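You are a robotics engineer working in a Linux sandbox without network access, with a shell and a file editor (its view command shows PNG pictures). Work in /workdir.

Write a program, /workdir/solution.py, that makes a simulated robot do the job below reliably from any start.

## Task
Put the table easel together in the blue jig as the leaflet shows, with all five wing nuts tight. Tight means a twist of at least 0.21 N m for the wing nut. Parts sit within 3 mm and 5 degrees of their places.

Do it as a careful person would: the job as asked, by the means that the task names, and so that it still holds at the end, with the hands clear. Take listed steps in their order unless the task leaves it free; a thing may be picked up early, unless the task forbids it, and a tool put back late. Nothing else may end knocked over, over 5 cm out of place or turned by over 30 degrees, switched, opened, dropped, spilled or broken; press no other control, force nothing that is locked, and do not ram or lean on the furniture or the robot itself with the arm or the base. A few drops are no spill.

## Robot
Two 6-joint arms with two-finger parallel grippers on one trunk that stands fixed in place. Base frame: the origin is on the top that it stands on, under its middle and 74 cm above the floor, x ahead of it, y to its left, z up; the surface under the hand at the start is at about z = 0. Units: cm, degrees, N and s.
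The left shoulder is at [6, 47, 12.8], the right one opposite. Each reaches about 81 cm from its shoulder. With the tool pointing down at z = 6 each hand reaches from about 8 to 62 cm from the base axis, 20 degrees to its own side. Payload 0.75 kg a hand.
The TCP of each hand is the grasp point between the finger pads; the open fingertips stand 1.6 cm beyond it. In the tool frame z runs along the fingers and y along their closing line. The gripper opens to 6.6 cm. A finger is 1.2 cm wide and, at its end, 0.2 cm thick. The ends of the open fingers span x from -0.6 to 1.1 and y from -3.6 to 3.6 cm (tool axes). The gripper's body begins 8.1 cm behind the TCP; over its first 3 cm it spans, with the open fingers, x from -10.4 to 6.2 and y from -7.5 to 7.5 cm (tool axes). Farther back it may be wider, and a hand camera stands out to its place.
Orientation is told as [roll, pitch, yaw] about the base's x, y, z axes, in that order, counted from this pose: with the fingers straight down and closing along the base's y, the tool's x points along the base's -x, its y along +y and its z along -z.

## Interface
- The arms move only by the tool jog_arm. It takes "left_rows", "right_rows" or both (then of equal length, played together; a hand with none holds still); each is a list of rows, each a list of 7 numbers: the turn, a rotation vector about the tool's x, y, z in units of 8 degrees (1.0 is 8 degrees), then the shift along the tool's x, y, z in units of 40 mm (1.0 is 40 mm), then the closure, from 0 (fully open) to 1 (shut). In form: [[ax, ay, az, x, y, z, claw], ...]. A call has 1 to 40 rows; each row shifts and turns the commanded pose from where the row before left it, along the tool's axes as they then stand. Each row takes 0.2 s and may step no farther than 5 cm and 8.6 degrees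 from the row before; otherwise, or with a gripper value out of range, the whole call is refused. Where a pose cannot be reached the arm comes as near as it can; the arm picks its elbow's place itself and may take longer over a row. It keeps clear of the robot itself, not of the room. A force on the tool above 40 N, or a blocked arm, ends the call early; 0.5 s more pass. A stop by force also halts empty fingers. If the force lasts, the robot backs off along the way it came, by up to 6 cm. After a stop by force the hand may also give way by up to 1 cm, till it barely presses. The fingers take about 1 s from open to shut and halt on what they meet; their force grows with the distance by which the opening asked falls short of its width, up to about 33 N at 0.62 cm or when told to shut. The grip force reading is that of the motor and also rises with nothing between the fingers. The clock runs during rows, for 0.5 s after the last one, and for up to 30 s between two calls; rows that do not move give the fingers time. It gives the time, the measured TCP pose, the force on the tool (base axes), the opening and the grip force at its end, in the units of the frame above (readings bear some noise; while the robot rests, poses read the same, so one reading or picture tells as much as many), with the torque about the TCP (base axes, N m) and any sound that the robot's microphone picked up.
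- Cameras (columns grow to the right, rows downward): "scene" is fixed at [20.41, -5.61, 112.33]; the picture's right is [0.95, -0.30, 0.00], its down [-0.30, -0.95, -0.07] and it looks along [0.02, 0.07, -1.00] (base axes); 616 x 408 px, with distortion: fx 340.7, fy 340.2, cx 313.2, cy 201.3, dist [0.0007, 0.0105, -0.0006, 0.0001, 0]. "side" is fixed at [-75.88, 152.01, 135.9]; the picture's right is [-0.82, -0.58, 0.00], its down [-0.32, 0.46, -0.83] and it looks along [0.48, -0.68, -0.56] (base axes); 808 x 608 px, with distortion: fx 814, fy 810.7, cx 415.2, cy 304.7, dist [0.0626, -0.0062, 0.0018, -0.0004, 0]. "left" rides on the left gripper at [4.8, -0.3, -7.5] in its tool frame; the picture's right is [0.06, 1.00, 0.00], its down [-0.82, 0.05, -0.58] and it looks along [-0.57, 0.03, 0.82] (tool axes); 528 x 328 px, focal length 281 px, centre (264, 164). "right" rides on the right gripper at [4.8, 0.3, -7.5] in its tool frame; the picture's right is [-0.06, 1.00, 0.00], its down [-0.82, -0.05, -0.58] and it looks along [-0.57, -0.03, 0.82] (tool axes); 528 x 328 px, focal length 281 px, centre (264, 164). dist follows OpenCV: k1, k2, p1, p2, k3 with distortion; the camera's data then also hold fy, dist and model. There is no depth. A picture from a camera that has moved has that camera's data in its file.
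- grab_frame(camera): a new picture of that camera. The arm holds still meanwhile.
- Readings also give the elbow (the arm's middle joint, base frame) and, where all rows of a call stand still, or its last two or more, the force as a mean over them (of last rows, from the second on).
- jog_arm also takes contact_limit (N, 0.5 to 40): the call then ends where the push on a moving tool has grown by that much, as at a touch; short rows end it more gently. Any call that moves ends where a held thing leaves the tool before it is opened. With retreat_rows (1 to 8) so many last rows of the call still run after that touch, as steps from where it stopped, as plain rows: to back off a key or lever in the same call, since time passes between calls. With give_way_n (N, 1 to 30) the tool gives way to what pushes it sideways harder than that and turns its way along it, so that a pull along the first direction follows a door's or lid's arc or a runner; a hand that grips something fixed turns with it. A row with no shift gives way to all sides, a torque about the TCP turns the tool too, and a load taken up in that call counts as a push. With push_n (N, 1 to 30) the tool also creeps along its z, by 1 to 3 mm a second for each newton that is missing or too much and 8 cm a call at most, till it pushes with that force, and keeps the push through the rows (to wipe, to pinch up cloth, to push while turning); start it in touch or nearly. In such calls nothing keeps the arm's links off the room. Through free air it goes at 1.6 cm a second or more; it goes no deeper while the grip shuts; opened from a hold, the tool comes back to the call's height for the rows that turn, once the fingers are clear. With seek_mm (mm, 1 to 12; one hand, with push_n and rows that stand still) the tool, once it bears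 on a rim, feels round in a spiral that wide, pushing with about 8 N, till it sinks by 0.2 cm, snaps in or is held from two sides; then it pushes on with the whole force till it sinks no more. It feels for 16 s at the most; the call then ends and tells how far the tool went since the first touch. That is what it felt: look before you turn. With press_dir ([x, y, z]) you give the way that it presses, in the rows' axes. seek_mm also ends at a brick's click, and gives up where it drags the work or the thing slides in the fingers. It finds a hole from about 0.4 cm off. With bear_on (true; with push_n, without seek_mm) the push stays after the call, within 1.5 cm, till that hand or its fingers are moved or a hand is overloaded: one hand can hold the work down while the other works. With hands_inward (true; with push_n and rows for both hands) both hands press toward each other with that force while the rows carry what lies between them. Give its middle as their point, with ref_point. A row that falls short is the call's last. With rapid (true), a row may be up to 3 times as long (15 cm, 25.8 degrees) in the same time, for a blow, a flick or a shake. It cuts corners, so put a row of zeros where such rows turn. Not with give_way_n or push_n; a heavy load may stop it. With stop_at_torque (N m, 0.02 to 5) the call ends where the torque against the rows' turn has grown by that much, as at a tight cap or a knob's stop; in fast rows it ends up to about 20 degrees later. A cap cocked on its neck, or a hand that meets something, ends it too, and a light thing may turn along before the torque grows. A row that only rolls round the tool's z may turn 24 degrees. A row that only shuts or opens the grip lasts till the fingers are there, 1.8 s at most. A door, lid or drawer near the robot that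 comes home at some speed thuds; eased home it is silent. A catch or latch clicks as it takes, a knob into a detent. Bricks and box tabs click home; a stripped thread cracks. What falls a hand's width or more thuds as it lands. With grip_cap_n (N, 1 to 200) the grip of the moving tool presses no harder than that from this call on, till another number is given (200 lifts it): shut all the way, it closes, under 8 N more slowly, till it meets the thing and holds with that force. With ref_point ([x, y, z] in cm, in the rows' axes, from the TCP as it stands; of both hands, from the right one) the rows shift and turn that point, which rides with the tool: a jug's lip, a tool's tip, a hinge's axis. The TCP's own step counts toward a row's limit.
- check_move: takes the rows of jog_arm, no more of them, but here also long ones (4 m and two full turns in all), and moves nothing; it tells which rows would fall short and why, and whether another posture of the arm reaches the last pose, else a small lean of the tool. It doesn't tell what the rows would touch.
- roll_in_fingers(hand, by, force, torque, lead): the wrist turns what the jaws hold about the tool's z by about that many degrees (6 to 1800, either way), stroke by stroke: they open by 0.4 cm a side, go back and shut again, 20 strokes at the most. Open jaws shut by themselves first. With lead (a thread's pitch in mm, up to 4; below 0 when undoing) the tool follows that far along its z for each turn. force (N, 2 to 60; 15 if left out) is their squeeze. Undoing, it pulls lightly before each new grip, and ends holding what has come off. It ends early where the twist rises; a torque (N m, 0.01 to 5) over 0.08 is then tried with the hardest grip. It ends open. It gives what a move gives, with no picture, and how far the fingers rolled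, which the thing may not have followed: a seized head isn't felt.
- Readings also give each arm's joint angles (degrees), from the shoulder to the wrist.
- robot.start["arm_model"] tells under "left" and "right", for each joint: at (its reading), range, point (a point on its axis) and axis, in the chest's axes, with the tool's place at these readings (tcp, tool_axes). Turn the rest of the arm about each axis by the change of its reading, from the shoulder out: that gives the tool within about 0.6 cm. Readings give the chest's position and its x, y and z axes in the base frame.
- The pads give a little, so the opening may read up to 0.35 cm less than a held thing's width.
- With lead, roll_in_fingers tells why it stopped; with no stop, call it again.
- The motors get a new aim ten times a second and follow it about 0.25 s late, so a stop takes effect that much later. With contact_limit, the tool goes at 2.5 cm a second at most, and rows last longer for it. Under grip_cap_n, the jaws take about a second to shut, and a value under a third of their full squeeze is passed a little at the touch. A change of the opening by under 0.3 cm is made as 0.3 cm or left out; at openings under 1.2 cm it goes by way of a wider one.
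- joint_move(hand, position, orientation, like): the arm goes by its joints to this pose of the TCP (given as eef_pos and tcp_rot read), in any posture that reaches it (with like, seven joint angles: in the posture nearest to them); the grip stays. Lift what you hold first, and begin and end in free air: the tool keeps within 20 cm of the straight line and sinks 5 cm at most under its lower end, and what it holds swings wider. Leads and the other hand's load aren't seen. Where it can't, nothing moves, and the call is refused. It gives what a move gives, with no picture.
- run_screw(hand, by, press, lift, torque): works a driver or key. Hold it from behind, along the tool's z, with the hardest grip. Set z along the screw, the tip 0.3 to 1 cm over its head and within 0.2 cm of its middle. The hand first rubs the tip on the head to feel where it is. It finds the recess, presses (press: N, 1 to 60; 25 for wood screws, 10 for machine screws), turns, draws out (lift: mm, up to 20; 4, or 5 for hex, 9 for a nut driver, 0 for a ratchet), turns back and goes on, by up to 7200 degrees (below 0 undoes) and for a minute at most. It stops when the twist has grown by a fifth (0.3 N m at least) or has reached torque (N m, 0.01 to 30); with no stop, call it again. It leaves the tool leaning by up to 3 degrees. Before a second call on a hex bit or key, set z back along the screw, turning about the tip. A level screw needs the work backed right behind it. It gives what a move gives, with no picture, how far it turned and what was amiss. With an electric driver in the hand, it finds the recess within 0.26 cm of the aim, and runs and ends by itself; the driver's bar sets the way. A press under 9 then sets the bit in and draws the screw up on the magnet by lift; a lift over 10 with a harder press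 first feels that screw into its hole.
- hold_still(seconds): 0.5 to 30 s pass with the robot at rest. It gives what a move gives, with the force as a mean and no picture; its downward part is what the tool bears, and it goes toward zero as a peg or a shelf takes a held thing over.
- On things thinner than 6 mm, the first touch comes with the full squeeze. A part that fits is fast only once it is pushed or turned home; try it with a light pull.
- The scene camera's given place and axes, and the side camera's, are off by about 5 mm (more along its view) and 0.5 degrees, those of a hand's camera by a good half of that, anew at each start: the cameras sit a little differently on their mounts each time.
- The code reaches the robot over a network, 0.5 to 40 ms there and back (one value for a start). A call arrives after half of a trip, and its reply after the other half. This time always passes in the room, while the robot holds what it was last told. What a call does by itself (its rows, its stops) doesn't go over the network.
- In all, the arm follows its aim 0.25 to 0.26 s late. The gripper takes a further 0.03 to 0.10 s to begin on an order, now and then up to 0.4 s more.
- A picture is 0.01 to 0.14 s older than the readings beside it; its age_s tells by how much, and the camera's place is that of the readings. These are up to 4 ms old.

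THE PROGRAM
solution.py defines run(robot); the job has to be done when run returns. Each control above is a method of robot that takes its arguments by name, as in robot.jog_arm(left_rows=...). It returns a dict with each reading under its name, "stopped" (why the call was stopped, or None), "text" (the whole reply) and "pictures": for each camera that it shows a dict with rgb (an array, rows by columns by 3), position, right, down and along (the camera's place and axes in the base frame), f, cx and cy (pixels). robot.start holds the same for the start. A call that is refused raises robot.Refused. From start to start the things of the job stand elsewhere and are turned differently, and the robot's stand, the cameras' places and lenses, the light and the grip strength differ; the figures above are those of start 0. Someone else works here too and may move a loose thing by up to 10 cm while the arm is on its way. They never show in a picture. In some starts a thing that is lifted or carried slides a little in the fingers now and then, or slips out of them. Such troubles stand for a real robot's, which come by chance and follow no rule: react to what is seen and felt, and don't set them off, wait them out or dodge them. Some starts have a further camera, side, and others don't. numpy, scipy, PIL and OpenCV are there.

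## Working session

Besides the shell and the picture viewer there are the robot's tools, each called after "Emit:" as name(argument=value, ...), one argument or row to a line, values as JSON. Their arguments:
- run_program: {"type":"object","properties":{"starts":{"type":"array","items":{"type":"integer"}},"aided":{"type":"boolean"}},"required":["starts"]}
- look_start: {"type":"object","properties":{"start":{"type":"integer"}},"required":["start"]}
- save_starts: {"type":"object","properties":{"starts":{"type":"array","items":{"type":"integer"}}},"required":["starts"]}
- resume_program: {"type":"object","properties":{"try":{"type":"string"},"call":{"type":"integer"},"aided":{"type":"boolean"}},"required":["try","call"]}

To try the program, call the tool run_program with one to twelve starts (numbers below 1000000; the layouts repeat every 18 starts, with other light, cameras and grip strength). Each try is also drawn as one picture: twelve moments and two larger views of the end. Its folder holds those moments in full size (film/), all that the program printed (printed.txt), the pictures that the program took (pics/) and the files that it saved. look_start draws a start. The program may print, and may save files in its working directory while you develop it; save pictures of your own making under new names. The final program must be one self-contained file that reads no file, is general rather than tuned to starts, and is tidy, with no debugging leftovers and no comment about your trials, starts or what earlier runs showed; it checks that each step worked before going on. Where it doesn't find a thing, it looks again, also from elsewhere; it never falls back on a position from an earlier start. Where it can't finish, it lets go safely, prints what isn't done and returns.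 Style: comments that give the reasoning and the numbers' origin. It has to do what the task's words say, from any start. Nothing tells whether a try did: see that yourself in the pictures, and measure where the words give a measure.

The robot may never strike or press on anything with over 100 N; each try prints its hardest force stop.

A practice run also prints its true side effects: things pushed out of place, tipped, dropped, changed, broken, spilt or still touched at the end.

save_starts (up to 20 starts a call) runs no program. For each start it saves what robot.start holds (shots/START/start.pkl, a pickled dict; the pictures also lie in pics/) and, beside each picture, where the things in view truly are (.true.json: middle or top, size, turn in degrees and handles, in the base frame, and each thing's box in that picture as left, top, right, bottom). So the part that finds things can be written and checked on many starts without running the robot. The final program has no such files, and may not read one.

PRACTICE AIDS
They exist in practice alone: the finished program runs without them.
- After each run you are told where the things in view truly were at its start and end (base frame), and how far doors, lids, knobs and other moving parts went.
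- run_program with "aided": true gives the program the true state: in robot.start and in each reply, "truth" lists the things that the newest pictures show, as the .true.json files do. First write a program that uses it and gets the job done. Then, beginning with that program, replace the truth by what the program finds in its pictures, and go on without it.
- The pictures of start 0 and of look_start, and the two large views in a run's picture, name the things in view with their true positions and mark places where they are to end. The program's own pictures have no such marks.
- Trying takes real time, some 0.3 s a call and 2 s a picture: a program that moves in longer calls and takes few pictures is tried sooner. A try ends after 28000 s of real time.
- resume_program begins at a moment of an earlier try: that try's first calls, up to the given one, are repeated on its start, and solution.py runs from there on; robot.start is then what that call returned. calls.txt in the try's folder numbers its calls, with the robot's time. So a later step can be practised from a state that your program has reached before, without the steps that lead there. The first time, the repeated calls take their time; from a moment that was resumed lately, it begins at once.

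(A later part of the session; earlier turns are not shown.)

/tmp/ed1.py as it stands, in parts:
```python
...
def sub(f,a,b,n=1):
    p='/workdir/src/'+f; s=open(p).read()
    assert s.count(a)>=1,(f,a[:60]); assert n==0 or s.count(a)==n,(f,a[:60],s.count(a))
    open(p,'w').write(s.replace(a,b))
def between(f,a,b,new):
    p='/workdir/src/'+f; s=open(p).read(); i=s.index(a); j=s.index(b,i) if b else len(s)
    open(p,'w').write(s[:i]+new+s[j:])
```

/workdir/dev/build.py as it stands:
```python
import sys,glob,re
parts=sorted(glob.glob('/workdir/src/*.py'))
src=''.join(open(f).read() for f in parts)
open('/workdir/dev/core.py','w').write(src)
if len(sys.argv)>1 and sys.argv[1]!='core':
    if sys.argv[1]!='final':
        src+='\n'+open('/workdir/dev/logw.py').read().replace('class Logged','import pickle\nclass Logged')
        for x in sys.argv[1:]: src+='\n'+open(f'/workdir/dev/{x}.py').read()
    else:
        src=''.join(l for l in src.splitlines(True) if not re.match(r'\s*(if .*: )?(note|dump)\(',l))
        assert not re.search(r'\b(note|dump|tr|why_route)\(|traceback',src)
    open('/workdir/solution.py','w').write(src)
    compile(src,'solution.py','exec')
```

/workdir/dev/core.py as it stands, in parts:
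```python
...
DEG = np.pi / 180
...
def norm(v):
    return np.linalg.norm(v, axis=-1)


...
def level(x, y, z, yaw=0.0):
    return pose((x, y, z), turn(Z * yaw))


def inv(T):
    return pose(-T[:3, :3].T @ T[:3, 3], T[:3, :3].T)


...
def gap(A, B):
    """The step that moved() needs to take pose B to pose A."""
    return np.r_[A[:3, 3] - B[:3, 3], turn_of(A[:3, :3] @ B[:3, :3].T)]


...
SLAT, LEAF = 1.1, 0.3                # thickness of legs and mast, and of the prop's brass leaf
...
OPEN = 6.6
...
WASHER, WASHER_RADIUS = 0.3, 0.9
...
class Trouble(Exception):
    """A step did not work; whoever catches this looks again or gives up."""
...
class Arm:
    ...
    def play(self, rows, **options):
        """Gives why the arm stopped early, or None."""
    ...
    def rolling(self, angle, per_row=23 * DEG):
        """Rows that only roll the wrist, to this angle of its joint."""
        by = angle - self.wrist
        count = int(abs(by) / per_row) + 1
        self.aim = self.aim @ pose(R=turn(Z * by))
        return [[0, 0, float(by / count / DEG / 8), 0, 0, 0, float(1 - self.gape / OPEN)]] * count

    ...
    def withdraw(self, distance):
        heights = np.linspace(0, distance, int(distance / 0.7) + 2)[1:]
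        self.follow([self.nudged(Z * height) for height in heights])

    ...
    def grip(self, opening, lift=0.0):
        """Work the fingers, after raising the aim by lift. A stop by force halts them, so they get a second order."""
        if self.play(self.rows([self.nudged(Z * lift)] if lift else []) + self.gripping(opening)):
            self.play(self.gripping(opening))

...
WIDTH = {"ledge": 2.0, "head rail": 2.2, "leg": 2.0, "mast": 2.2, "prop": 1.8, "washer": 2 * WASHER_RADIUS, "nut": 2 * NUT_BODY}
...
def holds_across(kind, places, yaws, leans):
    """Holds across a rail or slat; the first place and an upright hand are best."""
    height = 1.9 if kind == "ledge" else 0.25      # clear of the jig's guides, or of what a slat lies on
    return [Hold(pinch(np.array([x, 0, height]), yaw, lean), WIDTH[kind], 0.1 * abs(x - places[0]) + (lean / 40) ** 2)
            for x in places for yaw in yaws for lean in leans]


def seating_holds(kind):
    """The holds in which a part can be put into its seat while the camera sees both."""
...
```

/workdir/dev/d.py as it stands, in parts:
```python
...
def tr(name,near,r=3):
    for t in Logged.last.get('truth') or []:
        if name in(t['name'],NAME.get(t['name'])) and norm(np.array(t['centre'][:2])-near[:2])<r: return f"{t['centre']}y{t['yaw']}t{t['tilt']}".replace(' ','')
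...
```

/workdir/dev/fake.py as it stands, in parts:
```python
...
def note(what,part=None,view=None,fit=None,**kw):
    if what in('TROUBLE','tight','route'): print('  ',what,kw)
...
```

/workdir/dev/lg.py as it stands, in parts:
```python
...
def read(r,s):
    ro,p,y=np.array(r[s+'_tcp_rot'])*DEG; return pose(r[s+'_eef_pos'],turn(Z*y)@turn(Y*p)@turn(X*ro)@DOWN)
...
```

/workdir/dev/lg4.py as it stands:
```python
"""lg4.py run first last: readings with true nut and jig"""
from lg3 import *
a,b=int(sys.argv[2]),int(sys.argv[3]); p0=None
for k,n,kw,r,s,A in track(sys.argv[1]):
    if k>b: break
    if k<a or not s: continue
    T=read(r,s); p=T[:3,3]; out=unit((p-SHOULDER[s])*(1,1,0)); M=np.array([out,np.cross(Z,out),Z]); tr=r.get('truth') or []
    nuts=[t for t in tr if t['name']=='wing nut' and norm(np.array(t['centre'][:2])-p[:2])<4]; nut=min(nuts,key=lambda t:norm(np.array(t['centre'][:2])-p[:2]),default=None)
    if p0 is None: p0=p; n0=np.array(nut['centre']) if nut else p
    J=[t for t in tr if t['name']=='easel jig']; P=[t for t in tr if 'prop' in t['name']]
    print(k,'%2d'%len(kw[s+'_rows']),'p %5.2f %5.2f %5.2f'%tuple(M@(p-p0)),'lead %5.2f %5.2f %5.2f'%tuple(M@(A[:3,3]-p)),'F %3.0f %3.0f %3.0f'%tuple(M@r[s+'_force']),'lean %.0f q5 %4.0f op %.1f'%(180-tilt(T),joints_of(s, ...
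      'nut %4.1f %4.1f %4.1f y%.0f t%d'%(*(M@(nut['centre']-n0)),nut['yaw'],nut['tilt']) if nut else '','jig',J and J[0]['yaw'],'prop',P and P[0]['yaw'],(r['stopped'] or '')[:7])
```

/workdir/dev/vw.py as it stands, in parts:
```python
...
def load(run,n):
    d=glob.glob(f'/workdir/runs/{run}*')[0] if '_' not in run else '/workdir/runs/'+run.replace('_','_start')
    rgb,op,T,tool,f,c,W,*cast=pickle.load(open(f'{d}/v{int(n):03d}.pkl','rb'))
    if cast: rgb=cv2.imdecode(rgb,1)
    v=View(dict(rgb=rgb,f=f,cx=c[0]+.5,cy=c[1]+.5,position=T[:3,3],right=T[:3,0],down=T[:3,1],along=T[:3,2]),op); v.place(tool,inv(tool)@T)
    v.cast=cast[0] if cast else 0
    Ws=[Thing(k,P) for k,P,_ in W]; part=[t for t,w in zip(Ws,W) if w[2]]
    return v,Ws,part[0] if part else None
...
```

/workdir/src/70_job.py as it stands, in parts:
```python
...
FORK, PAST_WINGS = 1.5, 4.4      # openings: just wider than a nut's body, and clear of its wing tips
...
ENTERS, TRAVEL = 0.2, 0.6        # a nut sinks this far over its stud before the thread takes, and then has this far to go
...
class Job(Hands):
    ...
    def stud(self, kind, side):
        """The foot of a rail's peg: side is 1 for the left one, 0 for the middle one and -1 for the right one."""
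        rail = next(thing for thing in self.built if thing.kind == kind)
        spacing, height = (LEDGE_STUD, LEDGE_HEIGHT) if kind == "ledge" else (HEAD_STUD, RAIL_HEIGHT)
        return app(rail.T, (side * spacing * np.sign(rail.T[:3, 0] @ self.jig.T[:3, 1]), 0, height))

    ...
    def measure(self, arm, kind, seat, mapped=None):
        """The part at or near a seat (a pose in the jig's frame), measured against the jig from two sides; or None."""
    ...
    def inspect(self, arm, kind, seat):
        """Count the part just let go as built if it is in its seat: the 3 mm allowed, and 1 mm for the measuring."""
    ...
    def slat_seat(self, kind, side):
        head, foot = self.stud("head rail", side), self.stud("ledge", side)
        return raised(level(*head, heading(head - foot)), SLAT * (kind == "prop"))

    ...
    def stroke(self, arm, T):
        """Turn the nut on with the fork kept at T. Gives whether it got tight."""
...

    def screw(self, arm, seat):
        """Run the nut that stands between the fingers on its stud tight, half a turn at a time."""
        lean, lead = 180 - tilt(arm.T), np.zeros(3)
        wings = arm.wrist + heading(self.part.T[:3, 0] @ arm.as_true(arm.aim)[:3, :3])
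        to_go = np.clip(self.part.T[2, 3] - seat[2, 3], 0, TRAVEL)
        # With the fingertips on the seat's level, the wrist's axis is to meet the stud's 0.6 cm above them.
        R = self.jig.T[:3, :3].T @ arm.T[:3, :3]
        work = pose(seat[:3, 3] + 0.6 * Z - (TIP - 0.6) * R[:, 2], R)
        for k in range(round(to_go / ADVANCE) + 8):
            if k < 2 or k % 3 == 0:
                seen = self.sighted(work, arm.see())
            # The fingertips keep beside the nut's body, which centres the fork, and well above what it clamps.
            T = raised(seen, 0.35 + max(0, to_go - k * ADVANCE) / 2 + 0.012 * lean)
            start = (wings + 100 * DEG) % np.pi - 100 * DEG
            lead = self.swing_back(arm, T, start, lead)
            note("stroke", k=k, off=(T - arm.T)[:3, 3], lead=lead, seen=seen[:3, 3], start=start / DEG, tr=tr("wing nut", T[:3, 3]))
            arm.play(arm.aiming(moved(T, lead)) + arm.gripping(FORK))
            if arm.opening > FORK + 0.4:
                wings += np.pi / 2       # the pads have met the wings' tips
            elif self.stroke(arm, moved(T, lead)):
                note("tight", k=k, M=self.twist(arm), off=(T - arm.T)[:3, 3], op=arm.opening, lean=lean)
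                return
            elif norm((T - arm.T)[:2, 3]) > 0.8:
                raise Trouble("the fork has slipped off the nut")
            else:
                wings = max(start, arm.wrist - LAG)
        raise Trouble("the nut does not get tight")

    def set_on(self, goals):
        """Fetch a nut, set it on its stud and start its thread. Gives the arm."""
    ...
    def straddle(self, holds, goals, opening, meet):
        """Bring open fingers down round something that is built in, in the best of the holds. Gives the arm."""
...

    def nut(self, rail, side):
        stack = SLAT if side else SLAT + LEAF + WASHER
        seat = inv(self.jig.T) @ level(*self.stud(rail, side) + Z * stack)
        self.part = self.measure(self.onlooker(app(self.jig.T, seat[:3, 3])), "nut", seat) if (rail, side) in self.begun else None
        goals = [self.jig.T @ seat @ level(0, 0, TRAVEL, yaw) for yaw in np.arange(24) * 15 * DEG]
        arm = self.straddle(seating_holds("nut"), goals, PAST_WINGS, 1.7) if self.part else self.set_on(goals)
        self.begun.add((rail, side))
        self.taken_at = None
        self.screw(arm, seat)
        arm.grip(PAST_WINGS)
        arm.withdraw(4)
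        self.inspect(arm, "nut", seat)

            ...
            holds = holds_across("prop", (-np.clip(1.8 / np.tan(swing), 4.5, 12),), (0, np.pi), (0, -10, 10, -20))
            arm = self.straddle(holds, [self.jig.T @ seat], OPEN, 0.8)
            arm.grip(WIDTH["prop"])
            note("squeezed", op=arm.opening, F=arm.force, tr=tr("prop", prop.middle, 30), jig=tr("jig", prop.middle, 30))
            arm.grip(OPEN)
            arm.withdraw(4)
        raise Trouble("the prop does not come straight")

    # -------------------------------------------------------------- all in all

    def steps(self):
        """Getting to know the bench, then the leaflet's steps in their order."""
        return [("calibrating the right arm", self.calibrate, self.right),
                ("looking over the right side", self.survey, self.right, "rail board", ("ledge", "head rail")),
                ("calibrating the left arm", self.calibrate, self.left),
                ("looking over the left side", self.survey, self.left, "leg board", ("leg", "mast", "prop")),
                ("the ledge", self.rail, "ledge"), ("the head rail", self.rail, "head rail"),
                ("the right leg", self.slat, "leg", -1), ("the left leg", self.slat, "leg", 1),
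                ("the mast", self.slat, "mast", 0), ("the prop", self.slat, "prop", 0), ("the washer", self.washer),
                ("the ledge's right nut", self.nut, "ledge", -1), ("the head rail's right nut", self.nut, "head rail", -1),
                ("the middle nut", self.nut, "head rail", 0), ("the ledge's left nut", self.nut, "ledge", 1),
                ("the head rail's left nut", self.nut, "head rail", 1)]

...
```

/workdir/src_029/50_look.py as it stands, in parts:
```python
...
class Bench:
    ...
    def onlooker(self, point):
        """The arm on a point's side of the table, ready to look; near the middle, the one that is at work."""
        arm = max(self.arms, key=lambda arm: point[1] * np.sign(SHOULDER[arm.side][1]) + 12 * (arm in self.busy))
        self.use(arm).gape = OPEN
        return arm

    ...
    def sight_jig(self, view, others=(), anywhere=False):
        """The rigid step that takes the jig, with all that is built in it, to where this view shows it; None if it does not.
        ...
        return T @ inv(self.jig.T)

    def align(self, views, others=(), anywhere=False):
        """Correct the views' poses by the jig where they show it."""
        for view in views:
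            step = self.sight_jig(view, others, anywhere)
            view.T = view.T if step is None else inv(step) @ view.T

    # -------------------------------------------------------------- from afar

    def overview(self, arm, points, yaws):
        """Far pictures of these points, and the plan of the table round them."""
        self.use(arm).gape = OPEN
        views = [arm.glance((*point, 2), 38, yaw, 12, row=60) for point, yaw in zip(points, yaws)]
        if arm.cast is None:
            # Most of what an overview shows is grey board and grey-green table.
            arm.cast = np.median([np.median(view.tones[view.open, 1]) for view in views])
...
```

```bash
cd /workdir && cut -c1-200 runs/033_start193/notes.txt; python dev/lg4.py 033_193 0 75 | cut -c1-170
```

```text
[5|1851s] settle k=1 off=0.03,0.15,0.03 lead=-0.03,0.19,0.03
[5|1851s] stroke k=0 off=0.03,0.16,-0.01 lead=-0.03,0.19,0.03 seen=43.30,-0.61,8.48 start=55.98 tr=[44.6,-1.5,8.2]y16.0t0
[9|1857s] stroke k=1 off=0.04,0.01,-0.47 lead=-0.03,0.17,0.02 seen=43.30,-0.60,8.43 start=-45.00 tr=[44.6,-1.4,8.1]y-85.0t0
[12|1864s] stroke k=2 off=0.16,0.04,-0.42 lead=0.02,0.16,0.03 seen=43.30,-0.60,8.43 start=-45.00 tr=[44.6,-1.4,8.1]y99.0t0
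[16|1872s] stroke k=3 off=0.11,0.04,-0.50 lead=0.04,0.14,0.03 seen=43.31,-0.58,8.33 start=-45.00 tr=[44.6,-1.4,8.0]y-84.0t0
[19|1879s] stroke k=4 off=0.07,0.05,-0.41 lead=0.05,0.13,0.03 seen=43.31,-0.58,8.33 start=-45.00 tr=[44.7,-1.3,8.0]y99.0t0
[23|1888s] settle k=1 off=0.08,-0.08,-0.00 lead=0.05,0.01,0.01
[23|1888s] stroke k=5 off=0.13,0.00,-0.48 lead=0.05,0.01,0.01 seen=43.31,-0.58,8.33 start=-45.00 tr=[44.7,-1.3,7.9]y-84.0t0
[27|1895s] stroke k=6 off=0.05,0.03,-0.50 lead=0.05,-0.01,0.00 seen=43.34,-0.63,8.38 start=-45.00 tr=[44.6,-1.4,7.9]y99.0t0
[30|1903s] stroke k=7 off=0.02,0.19,-0.40 lead=0.05,0.04,0.01 seen=43.34,-0.63,8.38 start=-45.00 tr=[44.7,-1.3,7.8]y-85.0t0
[33|1910s] stroke k=8 off=0.03,0.09,-0.38 lead=0.04,0.05,0.01 seen=43.34,-0.63,8.38 start=-45.00 tr=[44.7,-1.3,7.8]y98.0t0
[37|1917s] stroke k=9 off=0.06,0.09,-0.69 lead=0.04,0.04,0.01 seen=43.36,-0.54,8.38 start=-45.00 tr=[44.7,-1.3,7.7]y-81.0t0
[40|1925s] stroke k=10 off=-0.02,-0.01,-1.08 lead=-0.01,-0.03,-0.01 seen=43.36,-0.54,8.38 start=-45.00 tr=[44.7,-1.3,7.7]y95.0t0
[43|1932s] stroke k=11 off=0.08,0.17,-0.49 lead=0.00,0.01,0.00 seen=43.36,-0.54,8.38 start=-45.00 tr=[44.7,-1.3,7.6]y-87.0t0
[47|1940s] stroke k=12 off=0.16,0.14,-0.73 lead=0.03,0.02,0.01 seen=43.37,-0.55,8.40 start=-45.00 tr=[44.7,-1.3,7.6]y99.0t0
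[51|1945s] tight k=12 M=0.48 off=-0.14,0.08,-0.20 op=1.73 lean=10.90
[57|1954s] JIG SLID #1 r=0.78 n=376 by=0.15,0.33,0.00,0.00,0.00,0.54
[57|1954s] measured nut #3 score=0.45 gap=-0.01,-0.02,0.06,0.10,-0.42,26.15 second=#2 tr=[44.7,-1.3,7.6]y27.0t0
[57|1954s] TROUBLE step=middle why=the nut is not in its seat
[69|1976s] measured nut #5 score=0.79 gap=0.01,0.00,0.04,0.16,-0.14,28.48 second=#4 tr=[44.7,-1.3,7.6]y27.0t0
[84|1992s] settle k=1 off=0.12,0.09,0.02 lead=0.10,0.13,0.03
[84|1992s] stroke k=0 off=0.15,0.12,-0.23 lead=0.10,0.13,0.03 seen=43.40,-0.36,8.41 start=22.67 tr=[44.7,-1.3,7.6]y27.0t0
[89|1998s] tight k=0 M=0.63 off=-0.14,0.12,0.20 op=1.73 lean=9.03
[95|2008s] measured nut #7 score=0.86 gap=-0.01,0.00,0.06,0.03,0.05,11.09 second=#6 tr=[44.7,-1.3,7.6]y9.0t0
[95|2008s] prop tr=[43.6,-1.3,6.5]y-90.0t0
[99|2015s] measured prop #9 score=0.89 gap=-0.06,-0.04,0.14,-0.27,-1.77,-9.78 second=#8 tr=None
[125|2043s] squeezed op=1.92 F=-3.20,-1.80,0.10 tr=[43.4,-2.0,6.5]y-89.0t0 jig=[35.5,-2.2,2.4]y-88.0t0
[131|2052s] JIG SLID #10 r=0.87 n=813 by=-0.19,-0.96,0.00,0.00,0.00,1.18
[131|2052s] measured prop #12 score=0.90 gap=-0.04,0.00,0.04,0.07,-0.75,-9.48 second=#11 tr=None
[158|2080s] squeezed op=1.92 F=-1.40,1.40,1.80 tr=[43.2,-2.8,6.5]y-88.0t0 jig=[35.3,-3.1,2.4]y-87.0t0
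[164|2088s] JIG SLID #13 r=0.85 n=711 by=-0.17,-0.88,0.00,0.00,0.00,0.96
[164|2088s] measured prop #15 score=0.87 gap=-0.04,0.02,-0.00,-0.15,-0.49,-9.34 second=#14 tr=None
[188|2115s] squeezed op=1.92 F=4.90,12.40,5.20 tr=[43.1,-3.6,6.5]y-87.0t0 jig=[35.2,-4.0,2.4]y-86.0t0
[190|2118s] T why=the prop does not come straight
[194|2123s] JIG SLID #16 r=0.91 n=473 by=-0.12,-0.94,0.00,0.00,0.00,0.98
[194|2123s] measured prop #18 score=0.91 gap=-0.03,0.03,-0.09,-0.25,0.38,-0.19 second=#17 tr=None
[198|2132s] measured nut #20 score=0.76 gap=-0.01,0.02,0.02,0.48,-0.27,13.63 second=#19 tr=[44.1,-3.5,7.6]y13.0t0
[215|2154s] stroke k=0 off=0.11,0.08,-0.93 lead=0.04,0.01,0.00 seen=42.97,-2.65,8.42 start=35.22 tr=[44.1,-3.5,7.6]y13.0t0
[219|2160s] tight k=0 M=0.41 off=-0.03,0.08,-0.20 op=1.62 lean=3.59
[225|2169s] measured nut #22 score=0.80 gap=-0.01,-0.00,0.07,-0.21,0.78,179.96 second=#21 tr=[44.1,-3.5,7.6]y0.0t0
[228|2176s] end real=524.68
1  4 p  0.00  0.00  0.00 lead  0.12  0.27  0.07 F  -3  -0   2 lean 12 q5   54 op 1.2 nut  0.0  0.0  0.0 y16 t0 jig -90.0 prop -90.0 
2  2 p  0.01 -0.00  0.27 lead -0.01 -0.03 -0.28 F -18  -1  -3 lean 12 q5   55 op 1.5 nut -0.1 -0.1  0.0 y16 t0 jig -90.0 prop -90.0 
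4  3 p -0.42  0.16 -0.01 lead -0.01  0.23  1.25 F   8  -0  -3 lean 11 q5   56 op 4.4 nut -0.1 -0.1  0.0 y16 t0 jig -90.0 prop -90.0 
5  6 p -0.38  0.37  0.14 lead  0.03  0.14  1.12 F   5  -0  -3 lean 11 q5   56 op 4.4 nut -0.1 -0.1  0.0 y16 t0 jig -90.0 prop -90.0 
6  2 p -0.08  0.31  0.17 lead -0.02  0.26 -0.02 F   9  -0   4 lean 12 q5   56 op 1.6 nut  0.0  0.0  0.0 y16 t0 jig -90.0 prop -90.0 
7  5 p -0.16  0.47  0.07 lead  0.05  0.10  0.08 F -22  -1  -5 lean 11 q5  164 op 1.4 nut  0.0  0.0 -0.1 y-85 t0 jig -90.0 prop -90.0 
9 12 p -0.26  0.48  0.53 lead -0.03  0.07  0.66 F  20  -0   2 lean 11 q5  -45 op 4.4 nut  0.0  0.0 -0.1 y-85 t0 jig -90.0 prop -90.0 
10  2 p -0.13  0.49 -0.26 lead  0.01  0.06  0.33 F  14   0   2 lean 12 q5  -45 op 1.5 nut  0.0  0.0 -0.1 y-85 t0 jig -90.0 prop -90.0 
11 10 p -0.16  0.52  0.04 lead  0.05  0.04  0.03 F  -7  -1  -0 lean 11 q5  164 op 1.5 nut  0.0  0.0 -0.1 y99 t0 jig -90.0 prop -90.0 
12 12 p -0.36  0.55  0.45 lead  0.05 -0.02  0.71 F   3   1  -3 lean 11 q5  -45 op 4.4 nut  0.0  0.0 -0.1 y99 t0 jig -90.0 prop -90.0 
13  2 p -0.03  0.54  0.16 lead -0.06 -0.02 -0.11 F  10  -0   3 lean 12 q5  -45 op 1.5 nut  0.0  0.0 -0.1 y99 t0 jig -90.0 prop -90.0 
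14 10 p -0.11  0.55 -0.19 lead  0.01 -0.04  0.24 F  17  -0   4 lean 11 q5  164 op 1.5 nut  0.0  0.0 -0.2 y-83 t0 jig -90.0 prop -90.0 
16 12 p -0.30  0.52  0.40 lead  0.03 -0.02  0.64 F  -8   0  -4 lean 11 q5  -45 op 4.4 nut  0.0  0.0 -0.2 y-84 t0 jig -90.0 prop -90.0 
17  2 p  0.07  0.67  0.40 lead -0.14 -0.17 -0.48 F   5   1   4 lean 12 q5  -45 op 1.5 nut  0.0  0.0 -0.2 y-84 t0 jig -90.0 prop -90.0 
18 10 p -0.09  0.53 -0.03 lead  0.02 -0.04 -0.05 F -20  -1  -0 lean 11 q5  164 op 1.5 nut  0.1 -0.0 -0.2 y99 t0 jig -90.0 prop -89.0 
19 12 p -0.28  0.48  0.29 lead  0.01 -0.02  0.72 F  14  -1   1 lean 11 q5  -45 op 4.4 nut  0.1 -0.0 -0.2 y99 t0 jig -90.0 prop -89.0 
20  2 p -0.00  0.50  0.18 lead -0.07 -0.02 -0.29 F   7   0   3 lean 12 q5  -45 op 1.5 nut  0.1 -0.0 -0.2 y99 t0 jig -90.0 prop -89.0 
21 10 p -0.02  0.57  0.05 lead -0.05 -0.09 -0.16 F  -6   1  -0 lean 12 q5  165 op 1.5 nut  0.1 -0.0 -0.3 y-84 t0 jig -90.0 prop -89.0 
22 12 p -0.14  0.52  0.70 lead -0.13 -0.07  0.29 F   4   1  -0 lean 11 q5  -45 op 4.4 nut  0.1 -0.0 -0.3 y-84 t0 jig -90.0 prop -89.0 
23  6 p -0.28  0.56  0.33 lead -0.07 -0.14  0.64 F  20  -0   3 lean 11 q5  -45 op 4.4 nut  0.1 -0.0 -0.3 y-84 t0 jig -90.0 prop -89.0 
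24  2 p -0.18  0.43 -0.43 lead  0.02 -0.03  0.28 F  16   0   3 lean 11 q5  -45 op 1.5 nut  0.1  0.1 -0.3 y-84 t0 jig -90.0 prop -90.0 
25 10 p -0.17  0.51 -0.22 lead  0.00 -0.11  0.07 F  -7  -1  -1 lean 11 q5  164 op 1.5 nut  0.0  0.0 -0.3 y99 t0 jig -90.0 prop -90.0 
27 12 p -0.28  0.43  0.38 lead -0.10 -0.11  0.62 F  13   0   0 lean 11 q5  -45 op 4.4 nut  0.0  0.0 -0.3 y99 t0 jig -90.0 prop -90.0 
28  2 p -0.03  0.47  0.06 lead -0.17 -0.13 -0.18 F   9   0   3 lean 12 q5  -45 op 1.5 nut  0.1 -0.1 -0.3 y99 t0 jig -90.0 prop -90.0 
29 10 p -0.20  0.32 -0.31 lead -0.00  0.02  0.19 F  -3  -0  -1 lean 11 q5  165 op 1.6 nut  0.1 -0.0 -0.4 y-85 t0 jig -90.0 prop -90.0 
30 12 p -0.39  0.30  0.26 lead -0.01  0.00  0.71 F  16   1   1 lean 11 q5  -45 op 4.4 nut  0.1 -0.0 -0.4 y-85 t0 jig -90.0 prop -90.0 
31  2 p -0.13  0.35  0.19 lead -0.04  0.03 -0.33 F -18   1  -1 lean 12 q5  -45 op 1.5 nut  0.1 -0.0 -0.4 y-85 t0 jig -90.0 prop -90.0 
32 10 p -0.18  0.48 -0.16 lead  0.01 -0.10  0.02 F   7   1   2 lean 11 q5  164 op 1.5 nut  0.1 -0.0 -0.4 y99 t0 jig -90.0 prop -90.0 
33 12 p -0.32  0.38  0.22 lead -0.05 -0.03  0.74 F   2  -1  -3 lean 11 q5  -45 op 4.4 nut  0.1 -0.0 -0.4 y98 t0 jig -90.0 prop -90.0 
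34  2 p -0.03  0.51  0.20 lead -0.14 -0.13 -0.36 F   7   0   4 lean 12 q5  -45 op 1.5 nut  0.1 -0.0 -0.4 y98 t0 jig -90.0 prop -90.0 
35 10 p -0.18  0.48 -0.23 lead  0.01 -0.10  0.07 F   1  -1   2 lean 11 q5  164 op 1.5 nut  0.1 -0.0 -0.5 y-81 t0 jig -90.0 prop -90.0 
37 12 p -0.25  0.43  0.51 lead -0.03 -0.04  0.42 F  -3  -0  -3 lean 11 q5  -45 op 4.4 nut  0.1 -0.0 -0.5 y-81 t0 jig -90.0 prop -90.0 
38  2 p  0.08  0.59  0.24 lead -0.17 -0.18 -0.43 F   7   0   3 lean 12 q5  -45 op 1.5 nut  0.1 -0.0 -0.5 y-81 t0 jig -90.0 prop -90.0 
39 10 p -0.01  0.53  0.33 lead -0.08 -0.11 -0.52 F  -1   1   4 lean 12 q5  164 op 1.5 nut  0.1 -0.0 -0.5 y96 t0 jig -89.0 prop -89.0 
40 12 p -0.13  0.43  0.87 lead -0.16 -0.05  0.03 F   7  -0   1 lean 12 q5  -45 op 4.4 nut  0.1 -0.0 -0.5 y95 t0 jig -89.0 prop -89.0 
41  2 p  0.04  0.43  0.57 lead -0.23 -0.02 -0.80 F   3  -1   4 lean 12 q5  -45 op 1.5 nut  0.1 -0.0 -0.5 y95 t0 jig -89.0 prop -89.0 
42 10 p -0.12  0.46 -0.24 lead -0.06 -0.05  0.01 F  14   1   4 lean 12 q5  165 op 1.4 nut  0.1 -0.0 -0.6 y-87 t0 jig -89.0 prop -90.0 
43 12 p -0.33  0.39  0.25 lead -0.05 -0.02  0.61 F  16  -0   1 lean 11 q5  -45 op 4.4 nut  0.1 -0.0 -0.6 y-87 t0 jig -89.0 prop -90.0 
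44  2 p -0.09  0.42 -0.13 lead -0.06  0.00 -0.12 F  10   0   3 lean 12 q5  -45 op 1.5 nut  0.1 -0.0 -0.6 y-87 t0 jig -89.0 prop -90.0 
45 10 p -0.17  0.48 -0.09 lead  0.02 -0.06 -0.16 F -10   1  -3 lean 11 q5  164 op 1.5 nut  0.1 -0.0 -0.6 y99 t0 jig -89.0 prop -90.0 
47 12 p -0.35  0.46  0.49 lead  0.01 -0.08  0.38 F  -3   0  -2 lean 11 q5  -45 op 4.4 nut  0.1 -0.0 -0.6 y99 t0 jig -89.0 prop -90.0 
48  2 p  0.07  0.48  0.37 lead -0.19 -0.08 -0.61 F   4  -1   4 lean 12 q5  -45 op 1.5 nut  0.1 -0.0 -0.6 y99 t0 jig -89.0 prop -90.0 
49 10 p -0.00  0.22  0.35 lead  0.00  0.00  0.00 F  -2   0  -1 lean 12 q5   57 op 1.5 nut  0.1 -0.0 -0.6 y30 t0 jig -89.0 prop -90.0 stopped
50  4 p -0.08  0.26 -0.03 lead -0.04  0.16 -0.20 F  16   1   8 lean 12 q5   61 op 1.6 nut  0.1 -0.0 -0.6 y30 t0 jig -89.0 prop -90.0 
51  3 p -0.12  0.29 -0.03 lead  0.01  0.14 -0.20 F  -5  -2   1 lean 12 q5   66 op 1.7 nut  0.1 -0.0 -0.6 y27 t0 jig -89.0 prop -90.0 
52  1 p -0.12  0.32 -0.05 lead  0.00  0.11 -0.18 F  -8  -1  -1 lean 12 q5   69 op 4.4 nut  0.1 -0.0 -0.6 y27 t0 jig -89.0 prop -90.0 
53  7 p -0.34  0.31  3.76 lead  0.21  0.12  0.01 F -17  -0  -5 lean 12 q5   69 op 4.4 nut  0.1 -0.0 -0.6 y27 t0 jig -89.0 prop -90.0 
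54  7 p -2.69  3.80  3.55 lead  0.09  0.06  1.13 F  25   2   3 lean 15 q5   51 op 6.6  jig -89.0 prop -90.0 
56 16 p -3.37 -2.64  3.24 lead -0.04  0.06  1.05 F  17  -0   1 lean 9 q5  -52 op 6.6 nut -4.3 -4.1 -1.2 y164 t0 jig -89.0 prop -90.0 
58  1 p -3.37 -2.64  3.28 lead -0.04  0.06  1.01 F  16  -1   0 lean 9 q5  -52 op 6.6 nut -4.3 -4.1 -1.2 y164 t0 jig -89.0 prop -90.0 
59  6 p -3.54 -2.62  6.27 lead  0.06  0.03  1.01 F  -2  -0  -5 lean 9 q5  -52 op 6.6 nut -4.3 -4.1 -1.2 y164 t0 jig -89.0 prop -90.0 
60 15 p -10.90 -0.48 20.02 lead -0.06  0.20  0.55 F  17  -0   6 lean 16 q5   35 op 6.6  jig -89.0 prop -90.0 
62 12 p -11.46  1.12 20.86 lead  0.20  0.19 -0.18 F   1  -1   1 lean 16 q5  -18 op 6.6  jig -89.0 prop -90.0 
64 12 p -8.86  1.66 22.15 lead  0.33  0.11 -0.37 F -16  -2 -10 lean 21 q5  -77 op 6.6  jig -89.0 prop -90.0 
66 23 p -1.86  4.52  5.11 lead  0.26  0.25 -0.60 F -11  -0  -1 lean 20 q5   74 op 6.6  jig -89.0 prop -90.0 
68 16 p -3.81 -1.06  3.34 lead  0.01  0.00  1.04 F  21   0   1 lean 11 q5  -30 op 6.6 nut -4.4 -4.0 -1.2 y164 t0 jig -89.0 prop -90.0 
70  8 p  0.15  0.38  3.81 lead  0.07  0.16 -0.30 F -21  -1  -4 lean 12 q5    6 op 4.4 nut  0.1 -0.0 -0.6 y27 t0 jig -89.0 prop -90.0 
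72  2 p  0.27  0.40  3.67 lead -0.01  0.24 -0.63 F   4   0   3 lean 12 q5    6 op 4.4 nut  0.1 -0.0 -0.6 y27 t0 jig -89.0 prop -90.0 
73  2 p  0.39  0.53  3.26 lead -0.16  0.18 -0.66 F  -3  -0   2 lean 12 q5    6 op 4.4 nut  0.1 -0.0 -0.6 y27 t0 jig -89.0 prop -90.0 
74  2 p  0.09  0.55  1.36 lead -0.01  0.16  0.91 F  19  -0   2 lean 11 q5    6 op 4.4 nut  0.1 -0.0 -0.6 y27 t0 jig -89.0 prop -90.0 
75  2 p  0.09  0.55  1.38 lead -0.00  0.16  0.64 F  12   1   0 lean 11 q5    5 op 4.4 nut  0.1 -0.0 -0.6 y27 t0 jig -89.0 prop -90.0 
```

```bash
cd /workdir; python - <<'EOF'
import pickle,numpy as np
for run in ('032_start193','033_start193'):
    import sys; sys.path.insert(0,'dev')
    L=[]
    f=open(f'runs/{run}/log.pkl','rb')
    while 1:
        try: L.append(pickle.load(f))
        except EOFError: break
    if len(L)==1: L=L[0]
    print(run,len(L))
    for k,e in enumerate(L):
        n,kw,r=e[:3]
        if n=='jog_arm' and abs(r['right_ft_torque'][2])>0.12:
            nut=[t for t in r.get('truth') or [] if t['name']=='wing nut' and t['centre'][2]>7.3]
            print(k+1,np.round(r['right_ft_torque'],2),round(r['right_joint angles'][-1],1),r['right_opening'],r['right_grip_force'],nut and nut[0]['yaw'],(r['stopped'] or '')[:90])
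EOF
```

```text
032_start193 98
55 [ 0.17 -0.33  0.13] 53.8 1.38 4.2 29.0 
56 [ 0.02 -0.34  0.37] 58.2 1.3 28.4 24.0 
87 [-0.03 -0.01  0.23] 75.8 1.49 5.1 11.0 
88 [-0.17 -0.2   0.36] 80.8 1.51 7.5 7.0 
89 [-0.29  0.01  0.45] 86.1 1.7 9.9 6.0 
033_start193 229
51 [-0.29  0.15  0.26] 61.0 1.62 3.7 30.0 
52 [ 0.13 -0.37  0.44] 66.0 1.73 7.6 27.0 
89 [ 0.02 -0.35  0.37] 78.2 1.62 7.4 11.0 
90 [ 0.06 -0.25  0.62] 82.6 1.73 10.5 10.0 
189 [-0.22  0.24 -0.15] 45.4 1.92 6.5 13.0 
219 [ 0.22 -0.26  0.18] 84.4 1.49 4.2 0.0 
220 [-0.03  0.05  0.41] 88.8 1.62 7.4 0.0 
```

```bash
cd /workdir && cat > /tmp/e.py <<'EOF'
exec(open('/tmp/ed1.py').read())
f='70_job.py'
between('50_look.py','''        for view in views:
            step = self.sight_jig(view, others, anywhere)''','''    # -------------------------------------------------------------- from afar''','''        placed = []
        for view in views:
            step = self.sight_jig(view, others, anywhere)
            placed += [] if step is None else [(view, inv(step @ self.jig.T) @ view.T)]
        for view, T in placed:
            view.T = self.jig.T @ T

''')
sub(f,'''    def screw(self, arm, seat):
        """Run the nut that stands between the fingers on its stud tight, half a turn at a time."""''','''    def screw(self, arm, seat, undo):
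        """Run the nut that stands between the fingers on its stud tight, half a turn at a time; or undo it by one stroke."""''')
sub(f,'''            start = (wings + 100 * DEG) % np.pi - 100 * DEG
''','''            earliest = (-15 if undo else -100) * DEG
            start = (wings - earliest) % np.pi + earliest
''')
sub(f,'''            elif self.stroke(arm''','''            elif undo:
                arm.play(arm.rolling(start - 140 * DEG))
                return
            elif self.stroke(arm''')
between(f,'    def nut(self','    # -------------------------------------------------------------- all in all','''    def nut(self, rail, side, undo=False):
        stack = SLAT if side else SLAT + LEAF + WASHER
        point = self.stud(rail, side) + Z * stack
        seat = inv(self.jig.T) @ level(*point)
        self.built = [thing for thing in self.built if thing.kind != "nut" or norm(thing.middle - point) > 3]
        self.part = self.measure(self.onlooker(point), "nut", seat) if (rail, side) in self.begun else None
        goals = [self.jig.T @ seat @ level(0, 0, TRAVEL, yaw) for yaw in np.arange(24) * 15 * DEG]
        arm = self.straddle(seating_holds("nut"), goals, PAST_WINGS, 1.7) if self.part else self.set_on(goals)
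        self.begun.add((rail, side))
        self.taken_at = None
        self.screw(arm, seat, undo)
        arm.grip(PAST_WINGS)
        arm.withdraw(4)
        self.inspect(arm, "nut", seat)

    def swing(self, prop, off=0):
        """Measure by what angle the prop lies off the mast's line."""
        seat = inv(self.jig.T) @ self.slat_seat("prop", 0) @ level(0, 0, 0, off)
        seen = self.measure(self.onlooker(prop.middle), "prop", seat, prop)
        if not seen:
            raise Trouble("the prop is not to be seen on its stud")
        prop.T = seen.T
        return abs(gap(prop.T, self.jig.T @ seat)[5])

    def straighten(self, prop, swing, off=0):
        """Close the fingers over the prop's place, which swings it back. Open, they leave it 2.4 cm to either side."""
        self.part = prop
        holds = holds_across("prop", (-np.clip(1.8 / np.tan(swing), 4.5, 12),), (0, np.pi), (0, -10, 10, -20))
        arm = self.straddle(holds, [self.slat_seat("prop", 0) @ level(0, 0, 0, off)], OPEN, 0.8)
        arm.grip(WIDTH["prop"])
        note("squeezed", op=arm.opening, F=arm.force, tr=tr("prop", prop.middle, 30), jig=tr("jig", prop.middle, 30))
        arm.grip(OPEN)
        arm.withdraw(4)
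        prop.T = self.slat_seat("prop", 0) @ level(0, 0, 0, off)

    def middle_nut(self):
        """The prop hangs on this stud alone. A finger may swing it aside, and the tight nut would lock it so."""
        prop = next(thing for thing in self.built if thing.kind == "prop")
        for _ in range(3):
            self.nut("head rail", 0)
            swing = self.swing(prop)
            if swing < 3 * DEG:
                return
            self.nut("head rail", 0, undo=True)
            self.straighten(prop, swing)
        raise Trouble("the prop does not come straight")

''')
sub(f,'("the middle nut", self.nut, "head rail", 0)','("the middle nut", self.middle_nut)')
EOF
python /tmp/e.py && python dev/build.py core && grep -n "mast\|TROUBLE" runs/029_start181/notes.txt | cut -c1-250 | head -40
```

```text
17:[68|117s] is mast #18 p=31.14,25.66,1.66 tilt=0.28 all=mas0.94 mas0.42 second=#17
64:[411|499s] plan mast arm=left cost=0.00 at=-15.17,0.00,1.92 lean=0.28 then=0.00 rest=0.00 to=34.01,-1.56,5.55 w=2.20 open=4.00
65:[413|503s] hover mast 0.99/168 #46 marks=1.00 moved=-0.16,0.01,0.04
66:[430|519s] gripped mast short=-0.11 opening=2.09 miss=-0.04,0.02,0.14,-0.11,0.36,-0.20 pressed=0.00 F=5.70
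67:[433|525s] held mast 0.89/70 #47 marks=0.40 G=-0.11,-0.06,0.05,-0.04,-0.06,0.24
68:[442|533s] held mast 0.87/63 #48 marks=0.30 G=0.17,0.00,-0.00,-0.00,-0.07,-0.01
69:[460|550s] lowered mast short=1.21 miss=-0.03,0.13,-1.21,0.33,0.48,0.23 force=2.10,-4.30,15.40 pressed=0.50
70:[466|562s] measured mast #50 score=0.35 gap=0.01,0.40,-0.02,-0.46,-0.40,-0.13 second=#49 tr=[33.4,-0.6,6.1]y-7.0t90
71:[466|562s] TROUBLE step=the mast why=the mast is not in its seat
84:[498|621s] is mast #68 p=30.36,6.72,6.97 tilt=5.77 all=mas0.27 mas0.24 mas0.09 mas0.07 second=#67
89:[517|652s] is mast #71 p=36.77,0.54,3.14 tilt=30.68 all=mas0.18 mas0.18 mas0.18 mas0.18 second=#70
91:[521|658s] is mast #74 p=34.01,-0.79,7.53 tilt=5.01 all=mas0.23 mas0.22 mas0.20 mas0.19 second=#73
93:[525|665s] is mast #77 p=23.52,-0.02,5.61 tilt=15.01 all=mas0.19 mas0.16 mas0.16 mas0.14 second=#76
97:[535|683s] is mast #80 p=33.12,-0.11,5.55 tilt=0.01 all=mas0.24 mas0.21 mas0.05 mas0.02 second=#79
101:[548|704s] is mast #83 p=30.02,20.27,2.52 tilt=0.04 all=mas0.11 mas0.10 mas-0.10 mas-0.10 second=#82
103:[552|711s] is mast #86 p=33.52,-0.25,6.09 tilt=0.11 all=mas0.15 mas0.11 mas0.10 mas-0.02 second=#85
105:[552|711s] TROUBLE step=the mast why=no mast is to be seen
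122:[592|785s] is mast #110 p=32.48,5.99,6.47 tilt=14.73 all=mas0.23 mas0.15 mas0.15 mas0.13 second=#109
127:[612|821s] is mast #113 p=31.77,19.01,1.64 tilt=0.00 all=mas0.03 mas0.02 pro-0.01 pro-0.01 second=#112
131:[620|835s] is mast #119 p=34.43,-0.60,5.48 tilt=4.84 all=mas0.25 mas0.22 mas0.20 mas0.20 second=#118
133:[624|841s] is mast #122 p=33.38,-0.46,7.58 tilt=4.00 all=mas0.26 mas0.24 mas0.21 mas0.20 second=#121
135:[628|847s] is mast #125 p=23.66,-0.52,5.56 tilt=0.01 all=mas0.13 mas0.10 mas0.02 mas0.01 second=#124
137:[633|857s] is mast #128 p=29.23,-9.56,6.52 tilt=8.75 all=mas0.21 mas0.06 mas0.05 mas0.03 second=#127
141:[643|878s] is mast #131 p=33.05,-0.06,5.55 tilt=0.09 all=mas0.18 mas0.14 mas-0.04 mas-0.06 second=#130
145:[656|901s] is mast #134 p=34.30,-0.44,5.56 tilt=0.01 all=mas0.26 mas0.23 mas0.17 mas0.16 second=#133
147:[660|907s] is mast #137 p=32.60,21.07,3.71 tilt=0.40 all=mas0.10 mas0.09 mas0.05 mas0.02 second=#136
149:[664|914s] is mast #140 p=31.11,20.55,3.76 tilt=0.03 all=mas0.07 mas0.07 mas0.04 mas-0.07 second=#139
150:[664|914s] TROUBLE step=the mast why=no mast is to be seen
153:[676|935s] is mast #143 p=34.63,-0.82,5.57 tilt=44.17 all=mas0.32 mas0.27 mas0.25 mas0.24 second=#142
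155:[680|941s] is mast #146 p=33.51,-0.71,5.14 tilt=10.09 all=mas0.35 mas0.24 mas0.24 mas0.22 second=#145
157:[684|947s] is mast #149 p=23.09,-1.02,6.31 tilt=13.01 all=mas0.16 mas0.13 mas0.13 mas0.13 second=#148
162:[703|980s] is mast #152 p=35.07,-0.33,4.60 tilt=9.04 all=mas0.49 mas0.49 mas0.32 mas0.31 second=#151
164:[707|986s] is mast #155 p=34.08,-0.79,7.58 tilt=4.01 all=mas0.23 mas0.23 mas0.19 mas0.19 second=#154
166:[711|992s] is mast #158 p=23.48,-0.02,5.61 tilt=15.01 all=mas0.19 mas0.16 mas0.16 mas0.13 second=#157
168:[715|998s] is mast #161 p=29.16,-10.06,6.98 tilt=0.83 all=mas0.74 mas0.34 mas0.07 mas0.07 second=#160
170:[715|998s] plan mast arm=right cost=0.00 at=-15.17,0.00,1.92 lean=0.83 then=0.00 rest=0.00 to=34.01,-1.56,5.55 w=2.20 open=4.00
171:[717|1004s] hover mast 0.38/110 #162 marks=0.14 moved=-0.16,0.35,0.01
172:[717|1004s] TROUBLE step=the mast why=the mast is no longer where it was
174:[729|1022s] is mast #165 p=35.21,-0.27,4.41 tilt=10.63 all=mas0.49 mas0.40 mas0.34 mas0.34 second=#164
176:[733|1029s] is mast #168 p=34.08,-0.80,7.57 tilt=4.01 all=mas0.25 mas0.24 mas0.18 mas0.15 second=#167
```

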